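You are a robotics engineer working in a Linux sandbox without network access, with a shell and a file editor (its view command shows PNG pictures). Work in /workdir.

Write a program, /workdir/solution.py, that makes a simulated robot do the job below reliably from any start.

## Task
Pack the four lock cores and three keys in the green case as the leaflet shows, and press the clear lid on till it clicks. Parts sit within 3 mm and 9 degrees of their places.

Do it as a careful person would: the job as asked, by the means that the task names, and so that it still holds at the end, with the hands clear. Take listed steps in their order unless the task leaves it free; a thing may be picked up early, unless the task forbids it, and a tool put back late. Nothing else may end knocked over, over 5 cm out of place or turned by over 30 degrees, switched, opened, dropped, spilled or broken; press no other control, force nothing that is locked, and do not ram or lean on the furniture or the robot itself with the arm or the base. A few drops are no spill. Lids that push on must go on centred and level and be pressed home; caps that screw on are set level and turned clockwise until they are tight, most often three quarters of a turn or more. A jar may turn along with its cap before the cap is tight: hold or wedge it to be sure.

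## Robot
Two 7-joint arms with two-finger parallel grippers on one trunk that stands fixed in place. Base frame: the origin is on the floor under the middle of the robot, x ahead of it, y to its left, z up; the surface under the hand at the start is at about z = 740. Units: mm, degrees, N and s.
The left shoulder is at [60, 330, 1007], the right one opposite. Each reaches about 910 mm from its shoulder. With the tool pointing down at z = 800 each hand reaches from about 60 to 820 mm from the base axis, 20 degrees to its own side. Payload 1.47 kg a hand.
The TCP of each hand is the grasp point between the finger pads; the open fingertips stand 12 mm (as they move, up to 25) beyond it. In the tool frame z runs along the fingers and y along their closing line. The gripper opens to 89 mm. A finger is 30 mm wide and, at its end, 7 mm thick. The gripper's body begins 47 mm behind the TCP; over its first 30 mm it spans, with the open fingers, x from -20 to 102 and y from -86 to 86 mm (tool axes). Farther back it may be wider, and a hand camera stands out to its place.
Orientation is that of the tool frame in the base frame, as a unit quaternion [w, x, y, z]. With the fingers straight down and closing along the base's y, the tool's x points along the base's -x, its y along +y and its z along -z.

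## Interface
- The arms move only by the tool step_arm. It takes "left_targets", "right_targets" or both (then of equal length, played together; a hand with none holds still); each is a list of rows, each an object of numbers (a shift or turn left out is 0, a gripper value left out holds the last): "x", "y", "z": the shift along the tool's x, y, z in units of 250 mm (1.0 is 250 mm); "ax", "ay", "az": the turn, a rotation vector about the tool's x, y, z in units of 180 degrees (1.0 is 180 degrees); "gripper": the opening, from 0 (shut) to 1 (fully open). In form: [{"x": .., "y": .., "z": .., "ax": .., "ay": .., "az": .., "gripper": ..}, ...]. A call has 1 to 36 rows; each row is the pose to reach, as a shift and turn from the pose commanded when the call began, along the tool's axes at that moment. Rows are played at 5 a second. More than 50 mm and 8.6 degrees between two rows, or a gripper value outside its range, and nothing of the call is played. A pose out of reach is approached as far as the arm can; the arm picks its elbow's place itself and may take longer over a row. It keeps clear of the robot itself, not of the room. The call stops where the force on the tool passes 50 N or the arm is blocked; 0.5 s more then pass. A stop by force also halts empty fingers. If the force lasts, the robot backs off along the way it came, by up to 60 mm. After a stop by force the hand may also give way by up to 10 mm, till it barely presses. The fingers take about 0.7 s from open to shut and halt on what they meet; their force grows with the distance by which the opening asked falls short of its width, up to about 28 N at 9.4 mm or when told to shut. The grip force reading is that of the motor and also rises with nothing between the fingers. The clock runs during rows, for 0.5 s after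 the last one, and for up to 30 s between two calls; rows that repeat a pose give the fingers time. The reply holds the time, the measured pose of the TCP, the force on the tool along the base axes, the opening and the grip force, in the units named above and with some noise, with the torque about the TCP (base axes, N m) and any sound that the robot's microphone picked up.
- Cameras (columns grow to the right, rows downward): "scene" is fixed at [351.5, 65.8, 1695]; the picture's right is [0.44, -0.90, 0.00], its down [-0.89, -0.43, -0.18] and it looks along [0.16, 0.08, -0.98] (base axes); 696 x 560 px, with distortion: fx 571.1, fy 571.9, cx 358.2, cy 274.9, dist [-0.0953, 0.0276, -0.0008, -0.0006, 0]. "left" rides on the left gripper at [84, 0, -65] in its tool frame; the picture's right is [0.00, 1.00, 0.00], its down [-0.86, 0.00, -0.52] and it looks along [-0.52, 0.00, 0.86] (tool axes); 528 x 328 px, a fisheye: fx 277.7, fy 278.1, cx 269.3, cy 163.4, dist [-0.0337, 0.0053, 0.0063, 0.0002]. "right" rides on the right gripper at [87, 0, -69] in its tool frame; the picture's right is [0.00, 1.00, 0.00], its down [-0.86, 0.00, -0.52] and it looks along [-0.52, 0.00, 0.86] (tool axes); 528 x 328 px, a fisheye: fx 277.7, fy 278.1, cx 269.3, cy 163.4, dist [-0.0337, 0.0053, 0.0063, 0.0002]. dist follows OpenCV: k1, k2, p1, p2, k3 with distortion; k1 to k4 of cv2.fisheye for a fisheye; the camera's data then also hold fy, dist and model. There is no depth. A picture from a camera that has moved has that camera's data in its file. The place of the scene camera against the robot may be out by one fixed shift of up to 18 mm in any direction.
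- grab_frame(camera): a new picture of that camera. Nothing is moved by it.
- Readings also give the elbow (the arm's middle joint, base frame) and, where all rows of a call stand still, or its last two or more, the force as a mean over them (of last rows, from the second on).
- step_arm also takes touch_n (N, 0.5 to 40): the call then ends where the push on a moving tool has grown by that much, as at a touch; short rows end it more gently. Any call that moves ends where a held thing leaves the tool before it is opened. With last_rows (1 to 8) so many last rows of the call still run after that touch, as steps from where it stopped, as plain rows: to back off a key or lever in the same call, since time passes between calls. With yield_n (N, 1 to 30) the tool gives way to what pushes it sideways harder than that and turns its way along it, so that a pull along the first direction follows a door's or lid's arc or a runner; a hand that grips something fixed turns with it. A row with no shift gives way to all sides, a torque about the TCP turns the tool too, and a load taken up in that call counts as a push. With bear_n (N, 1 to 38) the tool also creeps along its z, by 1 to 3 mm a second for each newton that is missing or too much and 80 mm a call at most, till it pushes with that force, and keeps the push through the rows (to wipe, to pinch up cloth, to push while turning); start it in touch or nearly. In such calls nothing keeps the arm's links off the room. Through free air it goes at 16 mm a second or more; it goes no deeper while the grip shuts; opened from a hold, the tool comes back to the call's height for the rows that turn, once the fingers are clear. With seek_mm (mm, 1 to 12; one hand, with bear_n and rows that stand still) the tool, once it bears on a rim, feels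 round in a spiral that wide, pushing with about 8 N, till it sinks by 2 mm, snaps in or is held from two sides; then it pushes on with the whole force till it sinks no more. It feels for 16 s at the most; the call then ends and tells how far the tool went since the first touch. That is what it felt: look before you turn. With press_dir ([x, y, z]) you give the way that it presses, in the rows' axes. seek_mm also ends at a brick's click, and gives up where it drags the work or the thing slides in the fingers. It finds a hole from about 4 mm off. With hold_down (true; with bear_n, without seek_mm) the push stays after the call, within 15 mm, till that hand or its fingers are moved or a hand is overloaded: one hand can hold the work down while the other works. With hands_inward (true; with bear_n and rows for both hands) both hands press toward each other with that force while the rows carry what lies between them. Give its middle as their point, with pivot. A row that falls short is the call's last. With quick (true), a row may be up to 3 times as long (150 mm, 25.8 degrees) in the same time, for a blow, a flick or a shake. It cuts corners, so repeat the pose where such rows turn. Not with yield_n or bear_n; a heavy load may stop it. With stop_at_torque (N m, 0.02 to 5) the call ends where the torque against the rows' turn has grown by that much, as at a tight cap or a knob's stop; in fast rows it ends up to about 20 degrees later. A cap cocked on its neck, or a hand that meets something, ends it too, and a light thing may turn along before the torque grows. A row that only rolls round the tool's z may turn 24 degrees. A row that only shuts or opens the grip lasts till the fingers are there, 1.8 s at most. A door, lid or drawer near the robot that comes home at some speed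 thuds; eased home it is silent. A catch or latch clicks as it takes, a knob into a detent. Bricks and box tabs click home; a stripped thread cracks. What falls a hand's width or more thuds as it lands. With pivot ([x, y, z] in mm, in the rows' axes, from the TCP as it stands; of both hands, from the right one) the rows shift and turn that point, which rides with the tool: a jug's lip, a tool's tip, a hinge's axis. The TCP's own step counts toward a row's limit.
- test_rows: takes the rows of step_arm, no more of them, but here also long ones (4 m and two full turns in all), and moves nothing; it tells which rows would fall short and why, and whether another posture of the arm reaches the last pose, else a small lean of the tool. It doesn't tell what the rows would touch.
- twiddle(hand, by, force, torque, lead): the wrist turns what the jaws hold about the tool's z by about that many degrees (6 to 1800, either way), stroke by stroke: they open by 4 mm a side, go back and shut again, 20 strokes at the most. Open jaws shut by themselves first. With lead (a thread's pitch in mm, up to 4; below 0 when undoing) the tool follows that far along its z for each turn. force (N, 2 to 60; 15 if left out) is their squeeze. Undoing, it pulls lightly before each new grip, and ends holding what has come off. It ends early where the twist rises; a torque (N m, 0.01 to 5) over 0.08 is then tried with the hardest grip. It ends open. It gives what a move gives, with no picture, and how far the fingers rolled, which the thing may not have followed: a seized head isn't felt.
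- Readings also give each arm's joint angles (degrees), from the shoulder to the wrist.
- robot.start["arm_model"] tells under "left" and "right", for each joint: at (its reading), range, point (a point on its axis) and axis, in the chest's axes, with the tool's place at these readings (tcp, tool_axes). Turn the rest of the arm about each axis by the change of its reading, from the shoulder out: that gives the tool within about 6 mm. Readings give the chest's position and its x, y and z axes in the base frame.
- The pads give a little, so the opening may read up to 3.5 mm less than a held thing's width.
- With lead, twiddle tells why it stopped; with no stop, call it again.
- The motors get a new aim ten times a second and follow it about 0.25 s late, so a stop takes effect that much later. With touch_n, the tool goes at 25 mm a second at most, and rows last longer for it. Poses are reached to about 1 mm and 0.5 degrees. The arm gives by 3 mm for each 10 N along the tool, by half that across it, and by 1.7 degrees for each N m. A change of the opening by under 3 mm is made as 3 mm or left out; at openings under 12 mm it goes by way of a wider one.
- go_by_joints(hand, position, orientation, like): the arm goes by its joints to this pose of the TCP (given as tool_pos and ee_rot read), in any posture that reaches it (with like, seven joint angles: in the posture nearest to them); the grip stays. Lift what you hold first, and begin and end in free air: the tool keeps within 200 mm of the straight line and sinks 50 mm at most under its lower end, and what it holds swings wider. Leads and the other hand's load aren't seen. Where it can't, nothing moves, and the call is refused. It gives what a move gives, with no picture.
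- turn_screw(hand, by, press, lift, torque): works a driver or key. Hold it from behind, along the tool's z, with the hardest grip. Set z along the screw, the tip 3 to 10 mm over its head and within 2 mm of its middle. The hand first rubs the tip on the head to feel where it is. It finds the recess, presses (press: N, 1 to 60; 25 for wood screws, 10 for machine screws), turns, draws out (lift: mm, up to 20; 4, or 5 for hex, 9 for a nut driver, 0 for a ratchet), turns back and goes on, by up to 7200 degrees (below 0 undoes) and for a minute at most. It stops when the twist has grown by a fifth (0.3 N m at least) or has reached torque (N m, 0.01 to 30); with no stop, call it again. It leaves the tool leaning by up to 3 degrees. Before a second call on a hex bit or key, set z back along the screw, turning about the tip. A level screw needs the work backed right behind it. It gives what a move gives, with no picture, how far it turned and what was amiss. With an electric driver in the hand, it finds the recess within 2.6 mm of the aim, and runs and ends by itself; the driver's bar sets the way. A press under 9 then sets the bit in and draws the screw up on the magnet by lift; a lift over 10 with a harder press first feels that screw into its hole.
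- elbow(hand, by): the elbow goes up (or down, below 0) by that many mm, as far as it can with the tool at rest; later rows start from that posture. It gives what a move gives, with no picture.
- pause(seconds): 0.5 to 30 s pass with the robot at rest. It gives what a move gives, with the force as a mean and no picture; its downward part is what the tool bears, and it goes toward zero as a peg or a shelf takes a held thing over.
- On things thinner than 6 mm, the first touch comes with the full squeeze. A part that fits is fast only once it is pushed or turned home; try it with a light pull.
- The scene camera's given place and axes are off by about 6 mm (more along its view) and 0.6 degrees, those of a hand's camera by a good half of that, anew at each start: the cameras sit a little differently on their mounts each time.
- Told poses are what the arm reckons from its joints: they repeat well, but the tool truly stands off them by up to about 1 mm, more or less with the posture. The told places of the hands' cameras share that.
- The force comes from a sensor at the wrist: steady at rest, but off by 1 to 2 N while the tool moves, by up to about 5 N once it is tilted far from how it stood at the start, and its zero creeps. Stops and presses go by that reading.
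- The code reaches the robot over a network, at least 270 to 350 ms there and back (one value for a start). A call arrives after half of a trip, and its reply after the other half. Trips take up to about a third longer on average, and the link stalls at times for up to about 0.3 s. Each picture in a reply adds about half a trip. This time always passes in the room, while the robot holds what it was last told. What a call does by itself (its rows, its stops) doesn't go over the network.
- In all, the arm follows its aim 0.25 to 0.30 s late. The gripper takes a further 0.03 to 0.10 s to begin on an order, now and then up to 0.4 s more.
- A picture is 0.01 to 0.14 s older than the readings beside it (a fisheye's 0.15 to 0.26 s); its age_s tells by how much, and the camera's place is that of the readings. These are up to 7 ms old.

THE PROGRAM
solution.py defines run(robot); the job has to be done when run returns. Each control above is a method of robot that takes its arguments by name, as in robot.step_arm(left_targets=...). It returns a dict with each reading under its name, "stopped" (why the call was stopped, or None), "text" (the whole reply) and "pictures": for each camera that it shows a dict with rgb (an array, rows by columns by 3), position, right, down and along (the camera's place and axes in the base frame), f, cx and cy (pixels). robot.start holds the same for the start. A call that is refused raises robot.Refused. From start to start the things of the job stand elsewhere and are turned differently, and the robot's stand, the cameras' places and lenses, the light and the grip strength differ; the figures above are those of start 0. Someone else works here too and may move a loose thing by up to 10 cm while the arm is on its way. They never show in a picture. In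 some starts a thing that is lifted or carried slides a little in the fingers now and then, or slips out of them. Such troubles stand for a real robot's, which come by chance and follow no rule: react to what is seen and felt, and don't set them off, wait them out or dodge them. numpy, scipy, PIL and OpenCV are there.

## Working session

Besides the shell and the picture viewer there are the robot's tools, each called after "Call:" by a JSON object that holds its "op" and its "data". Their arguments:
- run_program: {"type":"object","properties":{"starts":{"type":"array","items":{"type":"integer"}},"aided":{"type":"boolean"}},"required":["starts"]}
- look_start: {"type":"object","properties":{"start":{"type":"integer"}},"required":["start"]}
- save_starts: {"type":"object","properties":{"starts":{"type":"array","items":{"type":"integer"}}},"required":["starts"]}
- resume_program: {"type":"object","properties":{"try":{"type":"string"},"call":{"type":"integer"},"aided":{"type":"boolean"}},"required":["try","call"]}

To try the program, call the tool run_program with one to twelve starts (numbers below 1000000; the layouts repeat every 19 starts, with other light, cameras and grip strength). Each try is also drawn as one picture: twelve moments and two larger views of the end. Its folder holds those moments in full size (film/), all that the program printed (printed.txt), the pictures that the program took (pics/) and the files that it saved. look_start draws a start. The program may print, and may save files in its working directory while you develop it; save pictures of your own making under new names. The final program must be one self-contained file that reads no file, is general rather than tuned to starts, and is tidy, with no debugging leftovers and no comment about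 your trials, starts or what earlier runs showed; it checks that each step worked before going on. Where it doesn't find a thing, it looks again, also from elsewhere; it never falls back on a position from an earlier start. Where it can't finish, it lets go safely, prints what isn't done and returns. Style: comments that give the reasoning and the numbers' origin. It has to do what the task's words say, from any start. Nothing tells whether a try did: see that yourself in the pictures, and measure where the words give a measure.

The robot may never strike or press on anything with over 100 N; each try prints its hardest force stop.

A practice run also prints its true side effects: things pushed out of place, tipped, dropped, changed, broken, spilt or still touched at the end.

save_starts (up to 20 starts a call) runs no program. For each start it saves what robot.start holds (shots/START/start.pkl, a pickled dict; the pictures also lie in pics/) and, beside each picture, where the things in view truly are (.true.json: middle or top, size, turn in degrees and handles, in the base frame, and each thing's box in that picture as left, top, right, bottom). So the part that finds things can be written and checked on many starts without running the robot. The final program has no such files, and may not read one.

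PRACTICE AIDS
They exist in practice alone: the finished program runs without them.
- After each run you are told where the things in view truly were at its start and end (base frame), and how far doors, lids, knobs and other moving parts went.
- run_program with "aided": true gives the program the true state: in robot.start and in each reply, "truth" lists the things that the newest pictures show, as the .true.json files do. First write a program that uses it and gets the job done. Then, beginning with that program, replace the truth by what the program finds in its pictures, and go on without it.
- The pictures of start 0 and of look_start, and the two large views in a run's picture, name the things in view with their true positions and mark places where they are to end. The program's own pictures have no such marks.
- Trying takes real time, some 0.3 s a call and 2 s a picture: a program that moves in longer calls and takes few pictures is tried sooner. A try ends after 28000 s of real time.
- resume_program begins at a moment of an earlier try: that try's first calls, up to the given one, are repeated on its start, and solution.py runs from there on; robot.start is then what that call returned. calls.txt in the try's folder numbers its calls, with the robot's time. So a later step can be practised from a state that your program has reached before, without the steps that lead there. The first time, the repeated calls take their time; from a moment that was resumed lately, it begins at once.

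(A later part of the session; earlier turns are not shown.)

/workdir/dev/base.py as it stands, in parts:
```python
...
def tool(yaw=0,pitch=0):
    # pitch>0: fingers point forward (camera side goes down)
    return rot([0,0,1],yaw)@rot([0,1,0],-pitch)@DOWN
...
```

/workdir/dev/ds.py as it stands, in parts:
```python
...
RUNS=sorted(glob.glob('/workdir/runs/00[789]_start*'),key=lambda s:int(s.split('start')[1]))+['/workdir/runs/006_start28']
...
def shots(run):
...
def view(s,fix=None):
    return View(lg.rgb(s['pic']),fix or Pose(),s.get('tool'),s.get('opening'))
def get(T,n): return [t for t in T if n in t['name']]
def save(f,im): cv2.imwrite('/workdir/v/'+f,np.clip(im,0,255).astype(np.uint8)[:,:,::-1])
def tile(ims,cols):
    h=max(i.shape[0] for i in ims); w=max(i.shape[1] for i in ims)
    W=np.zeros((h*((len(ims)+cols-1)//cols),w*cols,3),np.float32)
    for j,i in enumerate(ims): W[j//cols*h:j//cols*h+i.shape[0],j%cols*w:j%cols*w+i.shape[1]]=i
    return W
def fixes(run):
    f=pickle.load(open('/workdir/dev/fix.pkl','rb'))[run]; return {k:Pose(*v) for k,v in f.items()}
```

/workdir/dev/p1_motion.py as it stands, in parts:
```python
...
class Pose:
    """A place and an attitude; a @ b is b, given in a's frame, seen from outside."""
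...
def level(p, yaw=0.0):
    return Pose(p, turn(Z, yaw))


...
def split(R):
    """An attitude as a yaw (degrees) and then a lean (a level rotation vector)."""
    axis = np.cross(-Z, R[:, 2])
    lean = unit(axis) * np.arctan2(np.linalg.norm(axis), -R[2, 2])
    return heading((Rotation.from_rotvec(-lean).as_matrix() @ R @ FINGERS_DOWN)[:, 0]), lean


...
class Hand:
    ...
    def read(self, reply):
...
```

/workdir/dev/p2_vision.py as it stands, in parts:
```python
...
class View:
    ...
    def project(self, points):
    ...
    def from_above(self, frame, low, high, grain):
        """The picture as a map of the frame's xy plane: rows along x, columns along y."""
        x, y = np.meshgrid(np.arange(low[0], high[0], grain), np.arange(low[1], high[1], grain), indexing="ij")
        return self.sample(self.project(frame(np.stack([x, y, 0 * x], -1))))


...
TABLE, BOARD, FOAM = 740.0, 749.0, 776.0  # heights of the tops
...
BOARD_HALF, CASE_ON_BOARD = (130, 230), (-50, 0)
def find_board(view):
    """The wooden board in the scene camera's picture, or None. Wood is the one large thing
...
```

```bash
cd /workdir/dev; cat p2_vision.py
```

```text
# ---------------------------------------------------------------- pictures

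def corners(low, high):
    return np.array(list(itertools.product(*zip(low, high))), float)


def gripper_boxes(opening):
    """The gripper as boxes (low, high) in the tool frame: the finger's end and its shank, the
    links, the body, the camera and the wrist (from the data sheet and the hand's own pictures)."""
    tip, half = fingertip(opening), opening / 2
    boxes = [((-20, -52, -150), (38, 52, -50)), ((66, -18, -100), (104, 18, -47)), ((-45, -45, -260), (45, 45, -120))]
    for near, far, high, low in ((0, 7, 0, 19), (0, 14, 18, 43), (-3, 24, 40, 58), (-3, 46 - half / 10, 56, 100)):
        for side in (-1, 1):
            y0, y1 = sorted((side * (half + near), side * (half + far)))
            boxes.append(((-15, y0, tip - low), (15, y1, tip - high)))
    return boxes


class View:
    """One picture and the camera that took it. fix is the error of the camera's mount."""

    def __init__(self, picture, fix=Pose(), tool=None, opening=None):
        axes = np.array([picture["right"], picture["down"], picture["along"]], float).T
        self.told = Pose(picture["position"], Rotation.from_matrix(axes).as_matrix())
        self.camera = self.told @ fix
        self.focal = np.array([picture["f"], picture["fy"]], float)
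        self.middle = np.array([picture["cx"], picture["cy"]], float)
        self.dist = np.array(picture["dist"], float)
        self.fisheye = picture["model"] == "fisheye"
        # Each camera has its own brightness and cast: scale every channel by its median.
        rgb = cv2.GaussianBlur(np.asarray(picture["rgb"], np.float32), (0, 0), 0.7)
        self.rgb = rgb * np.float32(110 / max(np.median(rgb), 20))
        self.tool = tool
        self.free = np.zeros(rgb.shape[:2], np.uint8)
        self.free[3:-3, 3:-3] = 1
        if tool is not None:
            rows, columns = np.indices(self.free.shape)
            self.free[np.hypot(columns - self.middle[0], rows - self.middle[1]) > 282] = 0  # the lens's rim
            self.free[-22:] = 0  # the gripper's body
            for low, high in gripper_boxes(opening)[3:]:
                self.hide(tool(corners(low, high)))

    def hide(self, points, margin=2):
        """Marks the outline of a solid, given by points on it, as blocking the view."""
        if self.camera.inverse()(points)[:, 2].min() > 5:
            hull = cv2.convexHull(np.round(self.project(points)).astype(np.int32))
            cv2.fillConvexPoly(self.free, hull, 0)
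            cv2.polylines(self.free, [hull], True, 0, 2 * margin + 1)

    def project(self, points):
        q = (np.asarray(points, float) - self.camera.p) @ self.camera.R
        k = self.dist
        if self.fisheye:
            r = np.hypot(q[..., 0], q[..., 1]) + 1e-9
            t = np.arctan2(r, q[..., 2])
            s = np.minimum(t * t, 2)
            flat = q[..., :2] * (t * (1 + s * (k[0] + s * (k[1] + s * (k[2] + s * k[3])))) / r)[..., None]
        else:
            x, y = q[..., 0] / q[..., 2], q[..., 1] / q[..., 2]
            s = np.minimum(x * x + y * y, 1)
            g = 1 + s * (k[0] + s * (k[1] + s * k[4]))
            flat = np.stack([x * g + 2 * k[2] * x * y + k[3] * (s + 2 * x * x),
                             y * g + 2 * k[3] * x * y + k[2] * (s + 2 * y * y)], -1)
        return flat * self.focal + self.middle

    def sample(self, pixels, image=None):
        """The picture's values at these pixels, and whether each is in plain sight."""
        shape = pixels.shape[:-1]
        flat = pixels.astype(np.float32).reshape(-1, 2)
        flat = np.resize(flat, (-(-len(flat) // 1000), 1000, 2))  # remap takes no long rows
        count = int(np.prod(shape))
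        image = self.rgb if image is None else image
        values = cv2.remap(image, flat, None, cv2.INTER_LINEAR).reshape((-1,) + image.shape[2:])[:count]
        seen = cv2.remap(self.free, flat, None, cv2.INTER_NEAREST).ravel()[:count] > 0
        return values.reshape(shape + image.shape[2:]), seen.reshape(shape)

    def from_above(self, frame, low, high, grain):
        """The picture as a map of the frame's xy plane: rows along x, columns along y."""
        x, y = np.meshgrid(np.arange(low[0], high[0], grain), np.arange(low[1], high[1], grain), indexing="ij")
        return self.sample(self.project(frame(np.stack([x, y, 0 * x], -1))))


class Edges:
    """Points on a thing's edges, the edges' directions, and for each whether the picture
    is known to darken (1) or brighten (-1) toward the inside of its loop, or neither (0)."""

    def __init__(self, points, along, shade=0):
        self.points, self.along = np.asarray(points, float), np.asarray(along, float)
        self.shade = np.broadcast_to(shade, len(self.points))

    def __add__(self, other):
        return Edges(np.vstack([self.points, other.points]), np.vstack([self.along, other.along]),
                     np.r_[self.shade, other.shade])

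    def placed(self, pose):
        return Edges(pose(self.points), self.along @ pose.R.T, self.shade)


def line(a, b, count, shade=0):
    a, b = np.array(a, float), np.array(b, float)
    return Edges(a + np.outer(np.arange(1, count + 1) / (count + 1), b - a), np.tile(unit(b - a), (count, 1)), shade)


def rectangle(middle, half, counts, shade=0):
    ring = np.array(middle, float) + [(sx * half[0], sy * half[1], 0) for sx, sy in ((1, -1), (1, 1), (-1, 1), (-1, -1))]
    sides = [line(ring[i], ring[(i + 1) % 4], counts[(i + 1) % 2], shade) for i in range(4)]
    return sum(sides[1:], sides[0])


def arc(middle, radius, count, first=0.0, span=360.0, shade=0):
    a = np.radians(first + span * (np.arange(count) + 0.5) / count)
    return Edges(np.array(middle, float) + radius * np.c_[np.cos(a), np.sin(a), 0 * a],
                 np.c_[-np.sin(a), np.cos(a), 0 * a], shade)


def edge_profiles(view, edges, offsets):
    """How sharply the picture changes across each edge point, at these offsets (px) from it."""
    pixels = view.project(edges.points)
    along = unit(view.project(edges.points + 0.3 * edges.along) - pixels)
    across = np.stack([-along[..., 1], along[..., 0]], -1)
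    middle = pixels[..., None, :] + offsets[:, None] * across[..., None, :]
    ahead, seen_ahead = view.sample(middle + 0.75 * across[..., None, :])
    behind, seen_behind = view.sample(middle - 0.75 * across[..., None, :])
    change, shade = ahead - behind, edges.shade[:, None]
    sharp = np.where(shade == 0, np.sqrt((change ** 2).mean(-1)), shade * change.mean(-1))
    return pixels, across, sharp, (seen_ahead & seen_behind).all(-1)


def find_edges(view, edges, reach):
    """The clearest edge within reach (px) of each point: its pixel, its normal, whether it
    was found and whether the point is in sight."""
    offsets = np.arange(-reach - 0.5, reach + 0.6, 0.5)
    pixels, across, sharp, seen = edge_profiles(view, edges, offsets)
    peaks = (sharp[:, 1:-1] >= sharp[:, :-2]) & (sharp[:, 1:-1] > sharp[:, 2:])
    best = (peaks * sharp[:, 1:-1] * (1 - 0.5 * (offsets[1:-1] / reach) ** 2)).argmax(1) + 1
    a, b, c = (sharp[np.arange(len(best)), best + i] for i in (-1, 0, 1))
    offset = offsets[best] + 0.25 * (a - c) / np.minimum(a - 2 * b + c, -1e-6)
    return pixels + offset[:, None] * across, across, seen & (b >= a) & (b > c) & (b > 3), seen


def fit_edges(views, model, start, doubt, reaches=(4, 2.5, 1.5, 1.5)):
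    """Adjusts numbers until model(numbers, view) lies on the pictures' edges. doubt is how far
    each may be from start. Returns them, and the share of the points in sight that agree."""
    numbers, start, doubt = np.array(start, float), np.array(start, float), np.array(doubt, float)
    for reach in reaches:
        found = [find_edges(view, model(numbers, view), reach) for view in views]

        def misses(trial):
            return np.concatenate([((view.project(model(trial, view).points) - pixels) * across).sum(1)[good]
                                   for view, (pixels, across, good, _) in zip(views, found)])

        def residuals(trial):
            miss = misses(trial)
            scale = reach / 4  # misses beyond this count less and less
            return np.r_[np.sign(miss) * scale * np.sqrt(np.log1p((miss / scale) ** 2)), 0.5 * (trial - start) / doubt]

        numbers = least_squares(residuals, numbers, x_scale=doubt, diff_step=None, max_nfev=12).x
    in_sight = sum(seen.sum() for *_, seen in found)
    return numbers, (np.abs(misses(numbers)) < 0.8).sum() / max(in_sight, 15)


# ---------------------------------------------------------------- the kit

# Sizes are in mm, measured in calibrated close-ups. The case's frame has its origin in the
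# middle of the foam's top, x from the cores' row to the keys' row, y to the left.
TABLE, BOARD, FOAM = 740.0, 749.0, 776.0  # heights of the tops
HOLES = [np.array([-12.0, y, 0]) for y in (42, 14, -14, -42)]
SLOTS = [np.array([15.0, y, 0]) for y in (38, 0, -38)]  # black, black, brass (by the yellow tag)
CASE_EDGES = sum([arc(hole, 7.3, 16, shade=1) for hole in HOLES]
                 + [rectangle(slot, (1.4, 4), (2, 5), 1) for slot in SLOTS]
                 + [rectangle((21.75, -38, 0), (2.4, 11.2), (2, 8), -1)],
                 rectangle((0, 0, 0), (26, 59), (10, 20)))
BOARD_HALF, CASE_ON_BOARD = (130, 230), (-50, 0)


def find_board(view):
    """The wooden board in the scene camera's picture, or None. Wood is the one large thing
    that is much redder than it is blue."""
    low, grain = np.array([250.0, -650.0]), 3.0
    rgb, seen = view.from_above(level((0, 0, BOARD)), low, (1100, 650), grain)
    warmth = np.log((rgb[..., 0] + 5) / (rgb[..., 2] + 5))
    wood = (seen & (warmth > np.median(warmth[seen]) + 0.3) & (rgb[..., 0] > rgb[..., 1])).astype(np.uint8)
    count, labels, stats, _ = cv2.connectedComponentsWithStats(cv2.morphologyEx(wood, cv2.MORPH_OPEN, np.ones((3, 3))))
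    if count < 2:
        return None
    patch = np.argwhere(labels == 1 + stats[1:, cv2.CC_STAT_AREA].argmax()) * grain + low
    middle, size, angle = cv2.minAreaRect(patch.astype(np.float32))
    if size[0] > size[1]:
        size, angle = size[::-1], angle + 90
    if np.abs(np.array(size) / 2 - BOARD_HALF).max() > 20:
        return None
    return level((*middle, BOARD), wrap(angle, 180))


def spot_case(view, guess, reach=45):
    """A first place for the case: where the picture is darker in the holes and slots than on
    the foam round them, and the foam darker than the tag."""
    marks = np.array(HOLES + SLOTS + [(21.75, -38, 0)])
    inner = marks[:, None] + np.array([[(0, y, 0) for y in np.linspace(-s, s, 4)] for s in [4.5] * 4 + [2.5] * 3 + [8]])
    around = np.array([[(a, 0, 0), (-a, 0, 0), (0, b, 0), (0, -b, 0)] for a, b in [(10, 10)] * 4 + [(4, 7)] * 3 + [(3.5, 14)]])
    steps = np.arange(-reach, reach + 0.1, 1.0)
    shifts = np.stack([*np.meshgrid(steps, steps), np.zeros((len(steps),) * 2)], -1).reshape(-1, 1, 1, 3)
    grey, best = np.log(view.rgb.mean(2) + 8), (0, None)
    for yaw, height in itertools.product((-3, 0, 3), (-6, 0, 6)):
        frame = guess @ level((0, 0, height), yaw)
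        inside, seen = view.sample(view.project(frame(inner + shifts)), grey)
        outside, _ = view.sample(view.project(frame(marks[:, None] + around + shifts)), grey)
        contrast = (np.median(outside, -1) - inside.mean(-1)) * ([1] * 7 + [-1])
        score = (np.clip(contrast, -0.4, 0.4) * seen.all(-1)).mean(-1)
        if score.max() > best[0]:
            best = score.max(), frame @ Pose(shifts[score.argmax(), 0, 0])
    return best[1] if best[0] > 0.2 else None


def fit_case(views, guess, reaches=(4, 2.5, 1.5, 1.5)):
    """The case's pose, and how well its edges agree with the pictures."""
    numbers, agreement = fit_edges(views, lambda n, _: CASE_EDGES.placed(level(n[:3], n[3])),
                                   [*guess.p, guess.yaw], [3, 3, 1, 1], reaches)
    return level(numbers[:3], numbers[3]), agreement


def calibrate(views, guess):
    """The error of a hand camera's mount, from views of the case with the hand turned this
    way and that. Returns it with the case's pose, or None."""
    pairs = []
    for view in views:
        spot = spot_case(view, guess)
        if spot is not None:
            case, agreement = fit_case([view], spot, (6, 4, 2.5, 1.5, 1.5))
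            if agreement > 0.55:
                pairs.append((view, find_edges(view, CASE_EDGES.placed(case), 1.5), case))
    if len(pairs) < 3:
        return None

    def unpack(n):
        return Pose(n[:3], Rotation.from_rotvec(n[3:6], degrees=True).as_matrix()), level(n[6:9], n[9])

    def residuals(n):
        fix, case = unpack(n)
        misses = [n[:6] / [10, 10, 10, 1, 1, 1], [(n[8] - FOAM) / 0.3]]
        for view, (pixels, across, good, _), _ in pairs:
            view.camera = view.told @ fix
            misses.append(((view.project(case(CASE_EDGES.points)) - pixels) * across).sum(1)[good])
        return np.concatenate(misses)

    numbers = least_squares(residuals, [0] * 6 + [*pairs[0][2].p, pairs[0][2].yaw]).x
    numbers = least_squares(residuals, numbers, loss="soft_l1", f_scale=0.5).x
    return unpack(numbers) if np.median(np.abs(residuals(numbers))) < 0.8 else None
```

```bash
cd /workdir/dev; for f in ds.py lg.py rec.py collect.py t_cal.py t_b.py; do echo "=== $f"; cat $f; done
```

```text
=== ds.py
import lg,glob,pickle,numpy as np,cv2,sys,time
src=''.join(open('/workdir/dev/'+f).read() for f in sorted(__import__('os').listdir('/workdir/dev')) if f[0]=='p' and f[1].isdigit() and f.endswith('.py'))
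exec(compile(src,'sol','exec'))
RUNS=sorted(glob.glob('/workdir/runs/00[789]_start*'),key=lambda s:int(s.split('start')[1]))+['/workdir/runs/006_start28']
def toolpose(r,side):
    w,x,y,z=r[side+'_ee_rot']; return Pose(r[side+'_tool_pos'],Rotation.from_quat([x,y,z,w]).as_matrix())
def shots(run):
    L=lg.load(run); out=[]; last=L[0][2]; truth=[]
    for n,a,r in L:
        truth+=r.get('truth',[])
        if n!='grab_frame': last=r; continue
        c=a['camera']; s=dict(tag=r['tag'],cam=c,pic=r['pictures'][c],truth=r.get('truth'))
        if c!='scene': s.update(tool=toolpose(last,c),opening=last[c+'_gripper_width'])
        out.append(s)
    T=[]
    for t in truth:
        if not any(u['name']==t['name'] and np.linalg.norm(np.array(u['centre'])-t['centre'])<6 for u in T): T.append(t)
    return out,T
def view(s,fix=None):
    return View(lg.rgb(s['pic']),fix or Pose(),s.get('tool'),s.get('opening'))
def get(T,n): return [t for t in T if n in t['name']]
def save(f,im): cv2.imwrite('/workdir/v/'+f,np.clip(im,0,255).astype(np.uint8)[:,:,::-1])
def tile(ims,cols):
    h=max(i.shape[0] for i in ims); w=max(i.shape[1] for i in ims)
    W=np.zeros((h*((len(ims)+cols-1)//cols),w*cols,3),np.float32)
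    for j,i in enumerate(ims): W[j//cols*h:j//cols*h+i.shape[0],j%cols*w:j%cols*w+i.shape[1]]=i
    return W
def fixes(run):
    f=pickle.load(open('/workdir/dev/fix.pkl','rb'))[run]; return {k:Pose(*v) for k,v in f.items()}
=== lg.py
import pickle,glob,cv2,numpy as np,os
def load(run):
    d=glob.glob('/workdir/runs/%s*'%run)[0] if not os.path.isdir(run) else run
    log=pickle.load(open(d+'/log.pkl','rb'))
    fs=sorted(glob.glob(d+'/pics/*.png'),key=lambda f:int(os.path.basename(f).split('_')[0]))
    first={os.path.basename(f)[4:-4]:f for f in fs[:3]}; rest=fs[3:]; k=0
    for i,(n,a,r) in enumerate(log):
        for c,p in r['pictures'].items():
            if i==0: p['file']=first.get(c)
            else:
                p['file']=rest[k]; assert rest[k].endswith(c+'.png'); k+=1
    return log
def rgb(p):
    p=dict(p); p['rgb']=np.ascontiguousarray(cv2.imread(p['file'])[:,:,::-1]); return p
=== rec.py


# ---- development wrapper: records every call
import pickle as _pk
class _Rec:
    def __init__(s,r): s._r=r; s.start=r.start; s.Refused=r.Refused; s.log=[('start',{},s._strip(r.start))]; s.tag=None
    def _strip(s,d):
        d=dict(d); d['pictures']={c:{k:v for k,v in p.items() if k!='rgb'} for c,p in d.get('pictures',{}).items()}; return d
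    def __getattr__(s,n):
        f=getattr(s._r,n)
        def g(**k):
            try: d=f(**k)
            except s.Refused as e:
                s.log.append((n,k,{'refused':str(e),'pictures':{}})); raise
            e=s._strip(d); e['tag']=s.tag; s.log.append((n,k,e)); s.last=d; return d
        return g
_run=run
def run(robot):
    r=_Rec(robot)
    try: _run(r)
    finally: _pk.dump(r.log,open('log.pkl','wb'))
=== collect.py
def look_pose(h,target,yaw,pitch=0,q=(25,0,75)):
    out=np.r_[unit((np.array(target)-h.shoulder)[:2]),0]
    for lean in range(0,41,4):
        R=turn(np.cross(out,Z),lean)@attitude(yaw,pitch)
        p=Pose(np.array(target)-R@np.array(q,float),R)
        if h.reaches(p): return p
def run(robot):
    H=[Hand(robot,'left'),Hand(robot,'right')]
    known={}
    def snap(h,tag):
        if h: h.rest()
        robot.tag=tag; d=robot.grab_frame(camera=h.side if h else 'scene'); robot.tag=None
        return d['truth']
    def park(h,first=False):
        p=np.array([580,440*h.sign,990.]); pose=Pose(p,attitude(90*h.sign))
        if not first: h.move(h.aim.shifted(Z*max(0,930-h.aim.p[2])),pose)
        if first or abs(h.joints[2])>25: h.reset_posture(pose); print('reset',h.side,h.joints)
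    for h in H: park(h,True)
    T=snap(None,'scene')+robot.start['truth']
    get=lambda n:[t for t in T if n in t['name']]
    case=np.array(get('core case')[0]['centre'][:2]+[776.]); 
    cores=[]
    for t in get('matched'):
        if all(np.linalg.norm(np.array(t['centre'])-c['centre'])>5 for c in cores): cores.append(t)
    def go(h,pose):
        if pose is None: print('no pose'); return False
        def near(p):
            q=p.p.copy(); q[2]=max(q[2],890); q[0]=min(q[0],case[0]+70)
            d=(q-h.shoulder)[:2]; n=np.linalg.norm(d); q[:2]=h.shoulder[:2]+d*min(1,650/n); return Pose(q,p.R)
        if h.aim.gap(pose)[1]>30: h.move(h.aim.shifted(Z*max(0,870-h.aim.p[2])),near(h.aim),near(pose),pose.shifted(Z*max(0,870-pose.p[2])),pose)
        else: h.move(pose)
        j=h.joints; h.raise_elbow()
        if j is not h.joints: print('elbow',h.side,j,h.joints,h.aim.gap(h.pose))
        return True
    for h in H:
        s=h.sign
        for k,dy in enumerate([330,220,110,0] if s>0 else [-220,-110,0]):
            if go(h,look_pose(h,[case[0]+20,case[1]+dy,745],90*s,-20,(10,0,190))): snap(h,'survey')
        for yaw,pitch,q in [(90*s,-20,(25,0,95)),(90*s,15,(25,0,130)),(180,-10,(25,0,80)),(-90*s,0,(25,0,85))]:
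            if go(h,look_pose(h,case,yaw,pitch,q)): snap(h,'calib')
        for t in cores:
            c=np.array(t['centre']); 
            if (c[1]>case[1]+20)==(s>0):
                for yaw in (-75*s,75*s):
                    h.set_opening(40)
                    if go(h,look_pose(h,c+Z*13,yaw,0,(10,0,80))): snap(h,'core')
        h.set_opening(89)
        t=get('lid')[0]; c=np.array(t['centre'])
        if (c[1]>0)==(s>0):
            for yaw,pitch in ((90*s,-20),(-50*s,0)):
                if go(h,look_pose(h,c+Z*23,yaw,pitch,(0,0,110))): snap(h,'lid')
        if s<0:
            h.set_opening(22)
            for t in get('black')[:1]+get('fitting')[:1]:
                if go(h,look_pose(h,np.array(t['centre'])+Z*24,-90,0,(10,0,60))): snap(h,'key')
            h.set_opening(89)
            if go(h,look_pose(h,case+[0,-140,0],-30,0,(10,0,90))): snap(h,'keys')
        p=h.aim.p.copy(); p[0]=min(p[0],case[0]); p[2]=max(p[2],900); h.move(Pose(p,h.aim.R))
        park(h)
    snap(None,'scene')
=== t_cal.py
from ds import *
out={}
for run in RUNS:
    S,T=shots(run); case=np.array(get(T,'core case')[0]['centre'][:2]+[776.]); lf=get(T,'leaflet')
    b=find_board(view(S[0])); line_=[run[-2:],'leaf',lf and (lf[0]['centre'][0]-case[0]-50,lf[0]['centre'][1]-case[1],lf[0]['yaw'])]
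    line_+=['board',None if b is None else ((b.p-case)[:2]-[50,0]).round(0).tolist()+[round(float(b.yaw),1)]]
    guess=b@Pose((-50,0,27)); out[run]={}
    for side in('left','right'):
        V=[view(s) for s in S if s['tag']=='calib' and s['cam']==side]; t=time.time()
        r=calibrate(V,guess)
        if r is None: line_+=[side,None]; continue
        fix,c=r; out[run][side]=(fix.p,fix.R); out[run]['case_'+side]=(c.p,c.R)
        line_+=[side[0],len(V),fix.p.round(1).tolist(),Rotation.from_matrix(fix.R).as_rotvec(degrees=True).round(1).tolist(),(c.p-case).round(1).tolist()]
    print(*line_,round(time.time()-t,1))
pickle.dump(out,open('fix.pkl','wb'))
=== t_b.py
from ds import *
ims=[]
for run in RUNS[:12]:
    S,T=shots(run); v=view(S[0])
    rgb,seen=v.from_above(level((0,0,BOARD)),(250,-650),(1100,650),3.0)
    w=np.log((rgb[...,0]+5)/(rgb[...,2]+5)); m=np.median(w[seen])
    print(run[-2:],round(m,2),find_board(v) is not None,end='; ')
    ims.append(np.where(((w>m+0.3)&seen&(rgb[...,0]>rgb[...,1]))[...,None],rgb*[2,1,1],rgb)[::-1,::-1])
save('o1.png',tile(ims,4))
```

```bash
cd /workdir/dev; cat > t_b.py <<'E'
from ds import *
ims=[]
for run in RUNS:
    S,T=shots(run); v=view(S[0]); case=np.array(get(T,'core case')[0]['centre'][:2])
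    rgb,seen=v.from_above(level((0,0,BOARD)),(250,-650),(1100,650),3.0)
    w=np.log((rgb[...,0]+5)/(rgb[...,2]+5)); m=np.median(w[seen])
    x,y=np.meshgrid(np.arange(250,1100,3.),np.arange(-650,650,3.),indexing='ij')
    ins=(abs(x-case[0]-50)<110)&(abs(y-case[1])<210)&seen
    tab=(abs(x-case[0]+150)<40)&(abs(y-case[1])<210)&seen
    print(run[-2:],round(m,2),np.percentile(w[ins]-m,[5,15,50,90]).round(2),np.percentile(w[tab]-m,[5,50,95]).round(2),v.camera.p.round(),v.camera.R[:,2].round(2))
    ims.append(rgb[::-1,::-1])
save('o1.png',tile(ims,4))
E
python3 t_b.py
```

```text
19 0.15 [-0.06  0.1   0.3   0.37] [-0.06 -0.05 -0.04] [ 220.    6. 1639.] [ 0.32  0.17 -0.93]
20 0.13 [-0.05  0.11  0.33  0.39] [-0.04 -0.02 -0.02] [ 366.  -15. 1735.] [ 0.18  0.08 -0.98]
21 0.01 [-0.07  0.13  0.31  0.37] [-0.06 -0.05 -0.04] [ 386.   72. 1686.] [ 0.23 -0.07 -0.97]
22 0.13 [-0.08  0.1   0.32  0.38] [-0.07 -0.05 -0.04] [ 272.  113. 1706.] [ 0.23 -0.08 -0.97]
23 0.08 [-0.06  0.22  0.32  0.38] [-0.04 -0.03 -0.02] [ 295. -134. 1677.] [ 0.23  0.2  -0.95]
24 0.11 [-0.04  0.24  0.33  0.39] [-0.04 -0.02 -0.01] [ 496.  -35. 1717.] [ 0.16  0.08 -0.98]
25 -0.04 [-0.07  0.    0.31  0.48] [-0.05 -0.04 -0.03] [ 362. -786. 1066.] [ 0.19  0.96 -0.22]
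26 0.14 [-0.07  0.1   0.32  0.39] [-0.05 -0.04 -0.03] [ 179.  -17. 1661.] [ 0.36 -0.01 -0.93]
27 0.11 [-0.04  0.11  0.31  0.37] [-0.04 -0.03 -0.01] [ 433.  166. 1667.] [ 0.22 -0.29 -0.93]
29 0.08 [-0.05  0.12  0.31  0.37] [-0.05 -0.04 -0.02] [ 463.  119. 1683.] [ 0.18 -0.19 -0.97]
30 -0.01 [-0.05  0.21  0.31  0.38] [-0.04 -0.03 -0.02] [ 350. -233. 1682.] [ 0.22  0.27 -0.94]
31 0.1 [-0.06  0.23  0.31  0.38] [-0.05 -0.04 -0.03] [ 333.   98. 1704.] [ 0.2  -0.16 -0.97]
32 0.08 [-0.04  0.22  0.32  0.39] [-0.03 -0.01 -0.01] [ 377.  214. 1655.] [ 0.31 -0.22 -0.93]
33 0.04 [-0.04  0.12  0.36  0.49] [-0.04 -0.02 -0.01] [ 105. -950. 1512.] [ 0.38  0.75 -0.54]
34 0.09 [-0.08  0.21  0.33  0.4 ] [-0.06 -0.05 -0.03] [ 358. -180. 1712.] [ 0.16  0.14 -0.98]
35 0.3 [-0.04  0.28  0.33  0.4 ] [-0.04 -0.02 -0.01] [ 397.   31. 1710.] [ 0.18 -0.   -0.98]
36 0.15 [-0.07  0.23  0.32  0.37] [-0.06 -0.05 -0.03] [ 284.  215. 1692.] [ 0.29 -0.22 -0.93]
37 0.13 [-0.07  0.12  0.33  0.39] [-0.07 -0.05 -0.04] [ 419. -134. 1696.] [ 0.17  0.08 -0.98]
28 0.12 [-0.04  0.18  0.32  0.39] [-0.03 -0.02 -0.02] [ 444.   51. 1698.] [ 0.21 -0.14 -0.97]
```

View /workdir/v/o1.png

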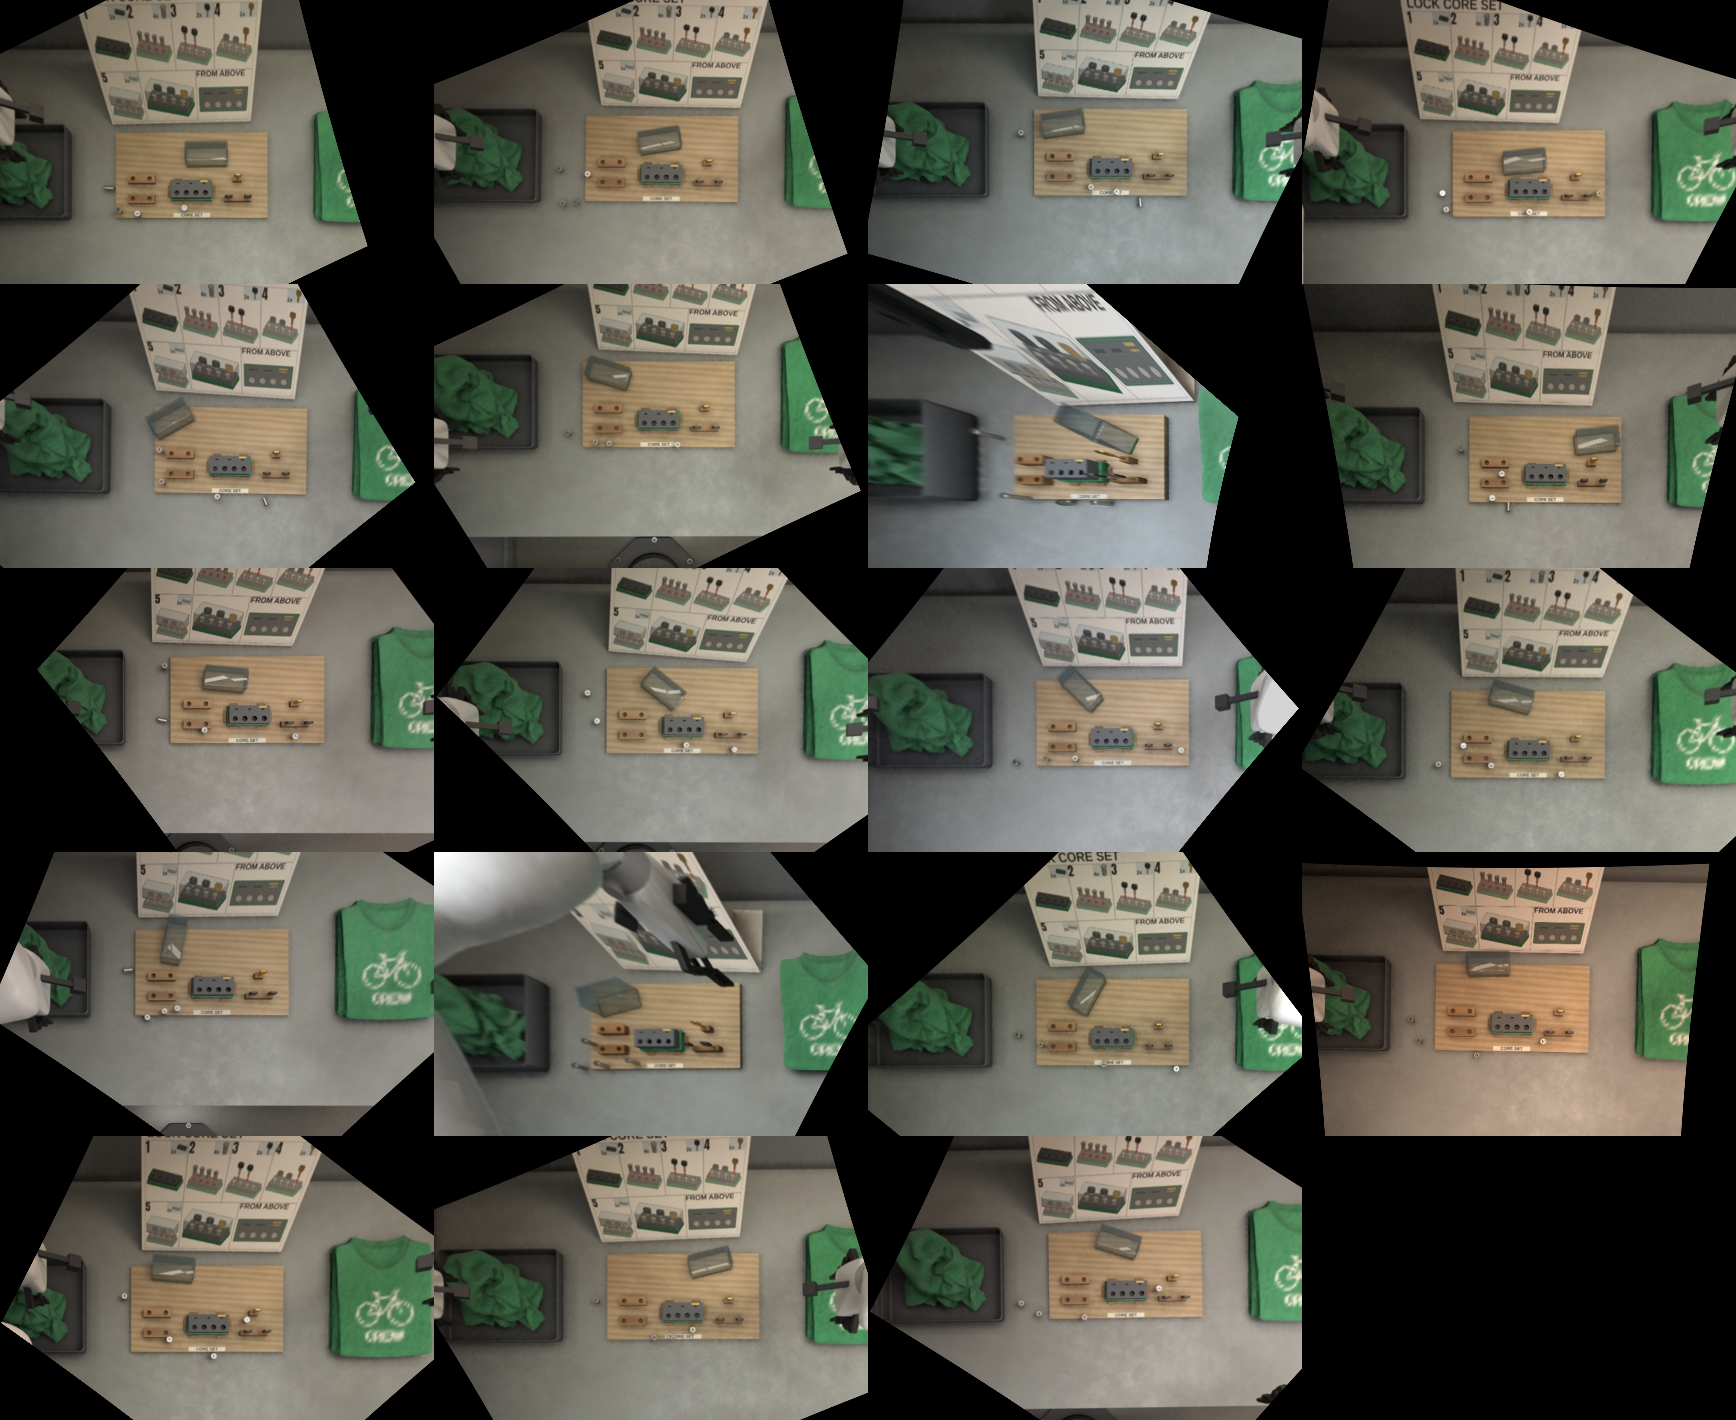

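```bash
cd /workdir/dev; python3 - <<'E'
s=open('p2_vision.py').read()
a=s.index('def find_board'); b=s.index('def spot_case')
s=s[:a]+'''def find_board(views):
    """The wooden board's pose, or None. Wood is the one large thing that is much redder
    than it is blue: take the rectangle of the board's size that holds most of it."""
    low, high, grain = np.array([250.0, -650.0]), (1100, 650), 4.0
    size = tuple(int(2 * half / grain) for half in BOARD_HALF[::-1])
    best = 0.4, None
    for yaw in range(-12, 13, 2):
        frame, wood = level((0, 0, BOARD), yaw), 0
        for view in views:
            rgb, seen = view.from_above(frame, low, high, grain)
            warmth = np.log((rgb[..., 0] + 5) / (rgb[..., 2] + 5))
            wood |= seen & (warmth > np.median(warmth[seen]) + 0.15) & (rgb[..., 0] > rgb[..., 1])
        share = cv2.blur(wood.astype(np.float32), size, borderType=cv2.BORDER_CONSTANT)
        if share.max() > best[0]:
            middle = low + grain * np.argwhere(share > share.max() - 0.002).mean(0)
            best = share.max(), frame @ Pose((*middle, 0))
    return best[1]


'''+s[b:]
s=s.replace("# Each camera has its own brightness and cast: scale every channel by its median.","# Each camera has its own brightness: scale the picture by its median.")
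open('p2_vision.py','w').write(s)
E
sed -i 's/find_board(view(S\[0\]))/find_board([view(S[0])])/' t_cal.py; time python3 t_cal.py
```

```text
19 leaf (np.float64(258.0), np.float64(33.0), -89.0) board [-16.0, 6.0, 0.0] l 4 [1.7, 3.2, -7.2] [0.3, 0.0, 0.1] [0.0, -0.2, -0.4] r 4 [1.2, -3.3, -2.0] [-0.2, -0.5, 2.1] [1.3, 0.0, 0.0] 2.0
20 leaf (np.float64(256.0), np.float64(-28.0), -91.0) board [-14.0, -4.0, 0.0] l 4 [2.5, 0.7, -2.5] [-0.5, -0.5, 1.3] [-0.1, 0.0, -0.7] r 4 [-0.0, 0.3, 1.1] [-0.3, -0.1, -0.0] [0.5, -0.6, -0.3] 2.1
21 leaf (np.float64(261.0), np.float64(5.0), -91.0) board [4.0, 2.0, 0.0] l 4 [-2.1, -2.9, -3.6] [-0.6, 0.1, -0.4] [-0.2, -0.9, -0.1] r 4 [3.5, -0.1, -3.0] [0.3, -0.4, 0.6] [0.7, 0.4, 0.4] 2.0
22 leaf (np.float64(257.0), np.float64(115.0), -92.0) board [-12.0, 0.0, 0.0] l 4 [3.4, -3.7, -4.8] [-0.1, 0.2, -0.3] [-0.6, 0.9, -1.8] r 4 [0.0, 2.0, 3.1] [0.0, -0.5, 1.0] [1.3, -1.6, -0.4] 2.1
23 leaf (np.float64(266.0), np.float64(13.0), -93.0) board [10.0, -12.0, 0.0] l 4 [4.1, 0.2, 1.5] [-0.3, 0.3, 0.3] [0.3, -0.2, -0.4] r 4 [2.2, -0.1, -0.7] [0.1, 0.4, -0.6] [-1.6, 1.5, 0.5] 2.1
24 leaf (np.float64(255.0), np.float64(-31.0), -92.0) board [-2.0, 8.0, 0.0] l 4 [0.3, 1.6, 4.3] [0.3, -0.6, 0.4] [0.0, 0.1, -0.4] r 4 [-1.1, -2.2, 2.7] [0.0, -0.0, 0.0] [-0.7, 0.9, 1.0] 2.1
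25 leaf (np.float64(265.0), np.float64(-103.0), -88.0) board [-10.0, -38.0, 0.0] l 4 [-0.8, 1.7, 4.5] [-0.3, 0.2, -0.7] [-0.4, 0.3, -0.4] r 4 [-3.7, 1.8, -1.0] [-0.4, -0.1, -0.2] [-0.6, 0.5, -0.0] 2.3
26 leaf (np.float64(266.0), np.float64(67.0), -91.0) board [-16.0, 2.0, 0.0] l 4 [-2.8, 1.0, -8.6] [-0.2, 0.4, 0.3] [0.2, 0.5, -0.3] r 4 [1.8, -1.4, -6.7] [0.3, 0.4, -1.6] [1.1, 0.5, -0.4] 2.1
27 leaf (np.float64(264.0), np.float64(71.0), -92.0) board [14.0, -12.0, 0.0] l 4 [0.4, -0.1, 3.8] [0.3, 0.1, -0.2] [0.3, 1.0, -1.2] r 4 [-0.9, -2.3, -7.2] [-0.1, 0.0, 0.3] [-1.0, 0.2, -0.0] 2.3
29 leaf (np.float64(262.0), np.float64(8.0), -94.0) board [-16.0, -14.0, 0.0] l 4 [-0.8, 1.5, 2.4] [-0.1, -0.1, 1.1] [-0.9, -0.6, -1.2] r 4 [0.0, 2.5, -7.3] [-0.3, 0.2, -0.0] [0.1, 1.3, 0.2] 2.1
30 leaf (np.float64(269.0), np.float64(0.0), -90.0) board [-2.0, -2.0, 0.0] l 4 [-2.6, -2.4, -4.2] [-0.3, 0.0, -0.1] [0.5, 0.5, -0.3] r 4 [-0.5, -2.5, -1.1] [-0.0, 0.1, 0.3] [-0.6, 0.8, -0.1] 2.2
31 leaf (np.float64(268.0), np.float64(-12.0), -90.0) board [10.0, 2.0, 0.0] l 4 [-1.2, -0.1, 5.2] [-0.1, 0.1, 0.2] [0.5, 0.3, -1.3] r 4 [0.3, -1.3, -5.0] [-0.2, 0.2, -0.1] [0.4, 1.4, 0.1] 2.2
32 leaf (np.float64(267.0), np.float64(12.0), -89.0) board [-2.0, -4.0, 0.0] l 4 [2.6, 0.0, 4.4] [-0.3, 0.3, 0.1] [0.1, 0.7, -0.6] r 4 [-0.5, -1.2, 1.6] [-0.4, -0.3, 0.2] [-1.2, -0.2, 0.7] 2.1
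33 leaf (np.float64(268.0), np.float64(-84.0), -92.0) board [-12.0, -14.0, 0.0] l 4 [1.8, 2.6, 4.0] [-0.0, 0.3, 0.2] [0.2, -0.4, -0.2] r 4 [1.6, -2.3, 2.2] [-0.3, -0.1, 0.1] [-1.1, -0.8, -0.2] 2.2
34 leaf (np.float64(271.0), np.float64(-19.0), -88.0) board [0.0, -2.0, 0.0] l 4 [4.3, 3.3, -5.8] [-0.3, -0.2, -0.3] [0.3, -0.4, -0.8] r 4 [-1.2, 2.4, -3.9] [0.2, 0.5, -0.1] [1.6, 0.6, -0.0] 2.1
35 leaf (np.float64(265.0), np.float64(0.0), -90.0) board [-9.0, -0.0, -2.0] l 4 [-0.6, -2.0, 4.6] [-0.3, -0.6, 0.7] [-0.4, -0.1, -0.2] r 4 [3.2, 2.5, -1.4] [-0.3, 0.2, -0.5] [1.0, 0.7, 0.9] 2.1
36 leaf (np.float64(272.0), np.float64(-14.0), -91.0) board [-8.0, 10.0, 0.0] l 4 [1.1, -3.3, -1.8] [0.2, 0.1, 0.2] [-0.2, 0.0, -0.7] r 4 [0.4, -1.4, 3.6] [-0.3, 0.1, -0.4] [0.8, 0.2, -0.2] 2.2
37 leaf (np.float64(271.0), np.float64(40.0), -88.0) board [-22.0, -16.0, 0.0] l 4 [-4.2, 3.1, -1.0] [-0.5, 0.4, -1.4] [0.2, 0.3, -0.2] r 4 [-3.8, 1.0, -3.6] [0.3, 0.1, -0.5] [-0.0, 1.2, 0.1] 2.1
28 leaf (np.float64(265.0), np.float64(50.0), -88.0) board [-7.0, 8.0, 2.0] l 4 [1.2, 0.1, 1.9] [-0.0, 0.1, -0.2] [-0.2, 0.0, -0.6] r 4 [0.4, 3.0, 2.6] [0.2, -0.5, 0.0] [0.4, -1.1, 0.0] 2.1
real	1m24.296s
user	1m16.057s
sys	0m10.948s
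```

```bash
cd /workdir/dev; cat > t_v.py <<'E'
from ds import *
run=RUNS[int(sys.argv[1])]; tags=sys.argv[2].split(',')
S,T=shots(run); F=fixes(run); ims=[]
for s in S:
    if s['tag'] in tags:
        v=view(s,F[s['cam']]); im=v.rgb.copy(); im[v.free==0]*=[0.6,0.6,1.2]
        ims.append(im)
save('o1.png',tile(ims,3))
for t in T: print(t['name'],t['centre'],t.get('size'),t.get('yaw'),t.get('tilt'))
E
python3 t_v.py 2 survey,lid
```

```text
matched core [532.0, -19.0, 762.0] [17.0, 17.0, 27.0] -50.0 0
matched core [489.0, -169.0, 747.0] [17.0, 17.0, 27.0] -95.0 84
matched core [693.0, 186.0, 753.0] [17.0, 17.0, 27.0] 120.0 0
matched core [518.0, -94.0, 762.0] [17.0, 17.0, 27.0] -39.0 0
black-headed key [564.0, -190.0, 773.0] [22.0, 5.0, 48.0] -90.0 3
black-headed key [564.0, -245.0, 773.0] [22.0, 5.0, 48.0] -90.0 3
fitting key [624.0, -217.0, 773.0] [22.0, 3.0, 48.0] -90.0 3
case lid [716.0, 64.0, 772.0] [125.0, 59.0, 47.0] -82.0 0
core case [590.0, -80.0, 762.0] [125.0, 59.0, 27.0] -90.0 0
green crew t-shirt [644.0, 459.0, 797.0] None None None
shirt basket [640.0, 460.0, 762.0] [352.0, 272.0, 45.0] 90.0 0
folded green t-shirt [674.0, -594.0, 769.0] [286.0, 372.0, 20.0] -89.0 0
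folded green t-shirt [691.0, -589.0, 749.0] [286.0, 372.0, 20.0] -91.0 0
core set kit board [640.0, -80.0, 751.0] [460.0, 260.0, 23.0] -90.0 0
core set leaflet [901.0, -75.0, 873.0] [420.0, 193.0, 265.0] -91.0 0
```

View /workdir/v/o1.png

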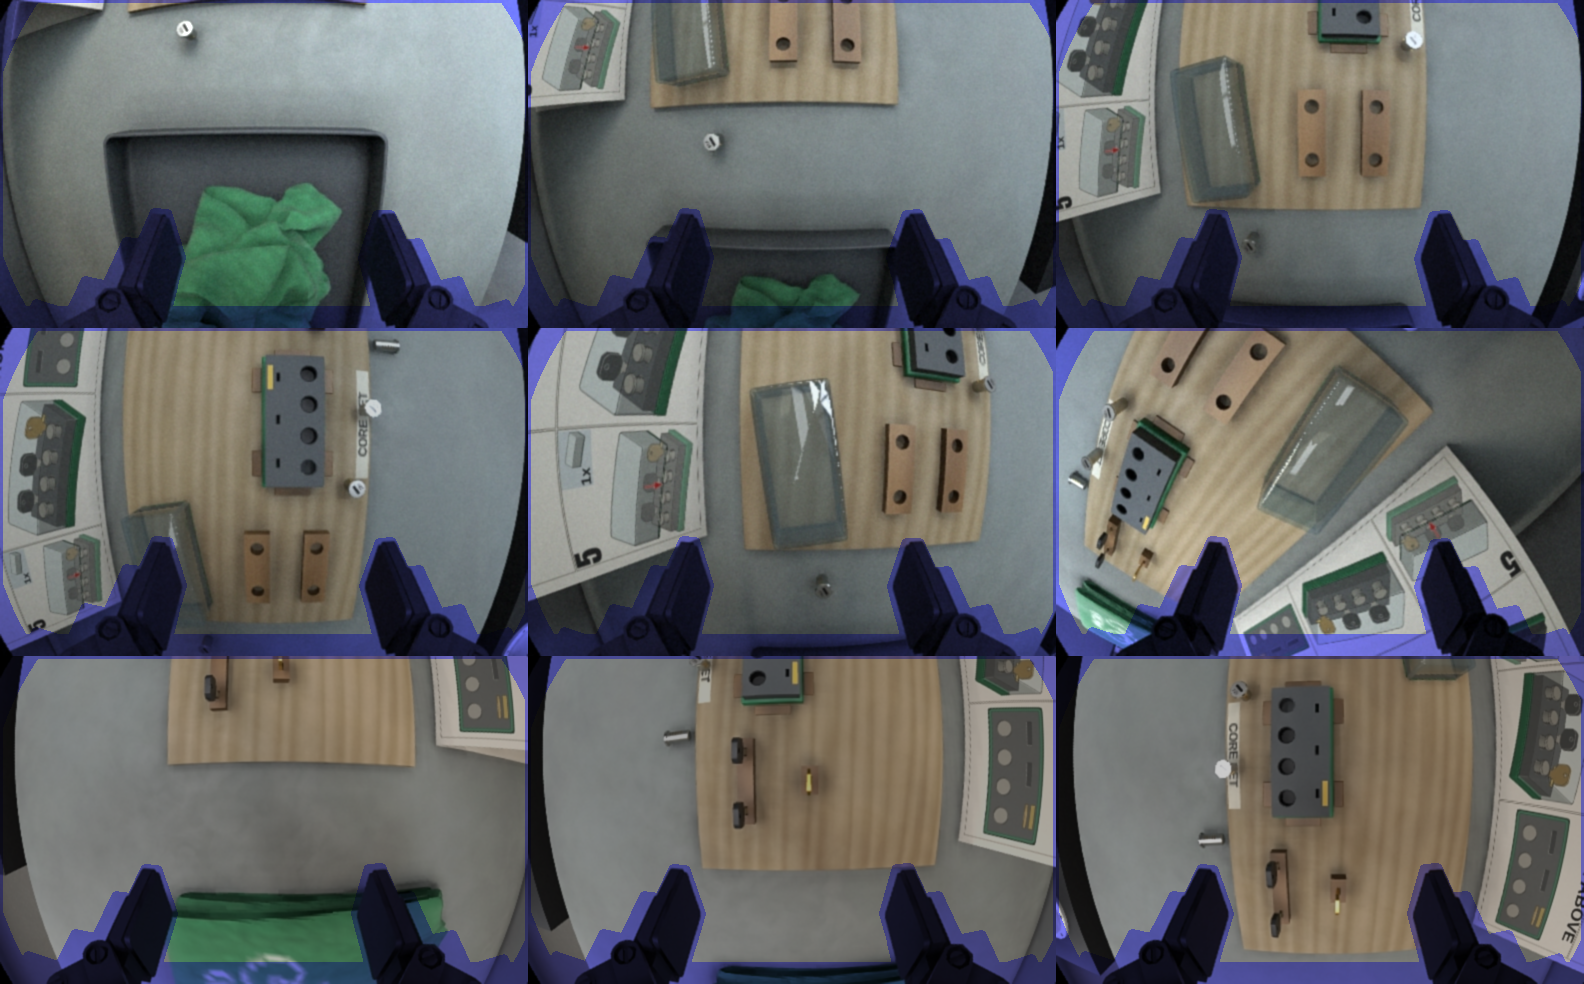

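```bash
cd /workdir/dev; cat > t_c.py <<'E'
from ds import *
ims=[]
for run in RUNS[int(sys.argv[1]):int(sys.argv[2])]:
    S,T=shots(run); F=fixes(run)
    for s in S:
        if s['tag']=='core':
            v=view(s,F[s['cam']])
            c=min(get(T,'matched'),key=lambda t:np.linalg.norm(v.tool((10,0,80))-np.array(t['centre'])-Z*13))
            p=v.project(np.array(c['centre'])).round().astype(int)
            im=cv2.getRectSubPix(v.rgb,(64,64),(float(p[0]),float(p[1])))
            ims.append(cv2.resize(im,None,fx=3,fy=3,interpolation=cv2.INTER_CUBIC))
save('o1.png',tile(ims,8))
E
python3 t_c.py 0 7
```

```text
(no output)
```

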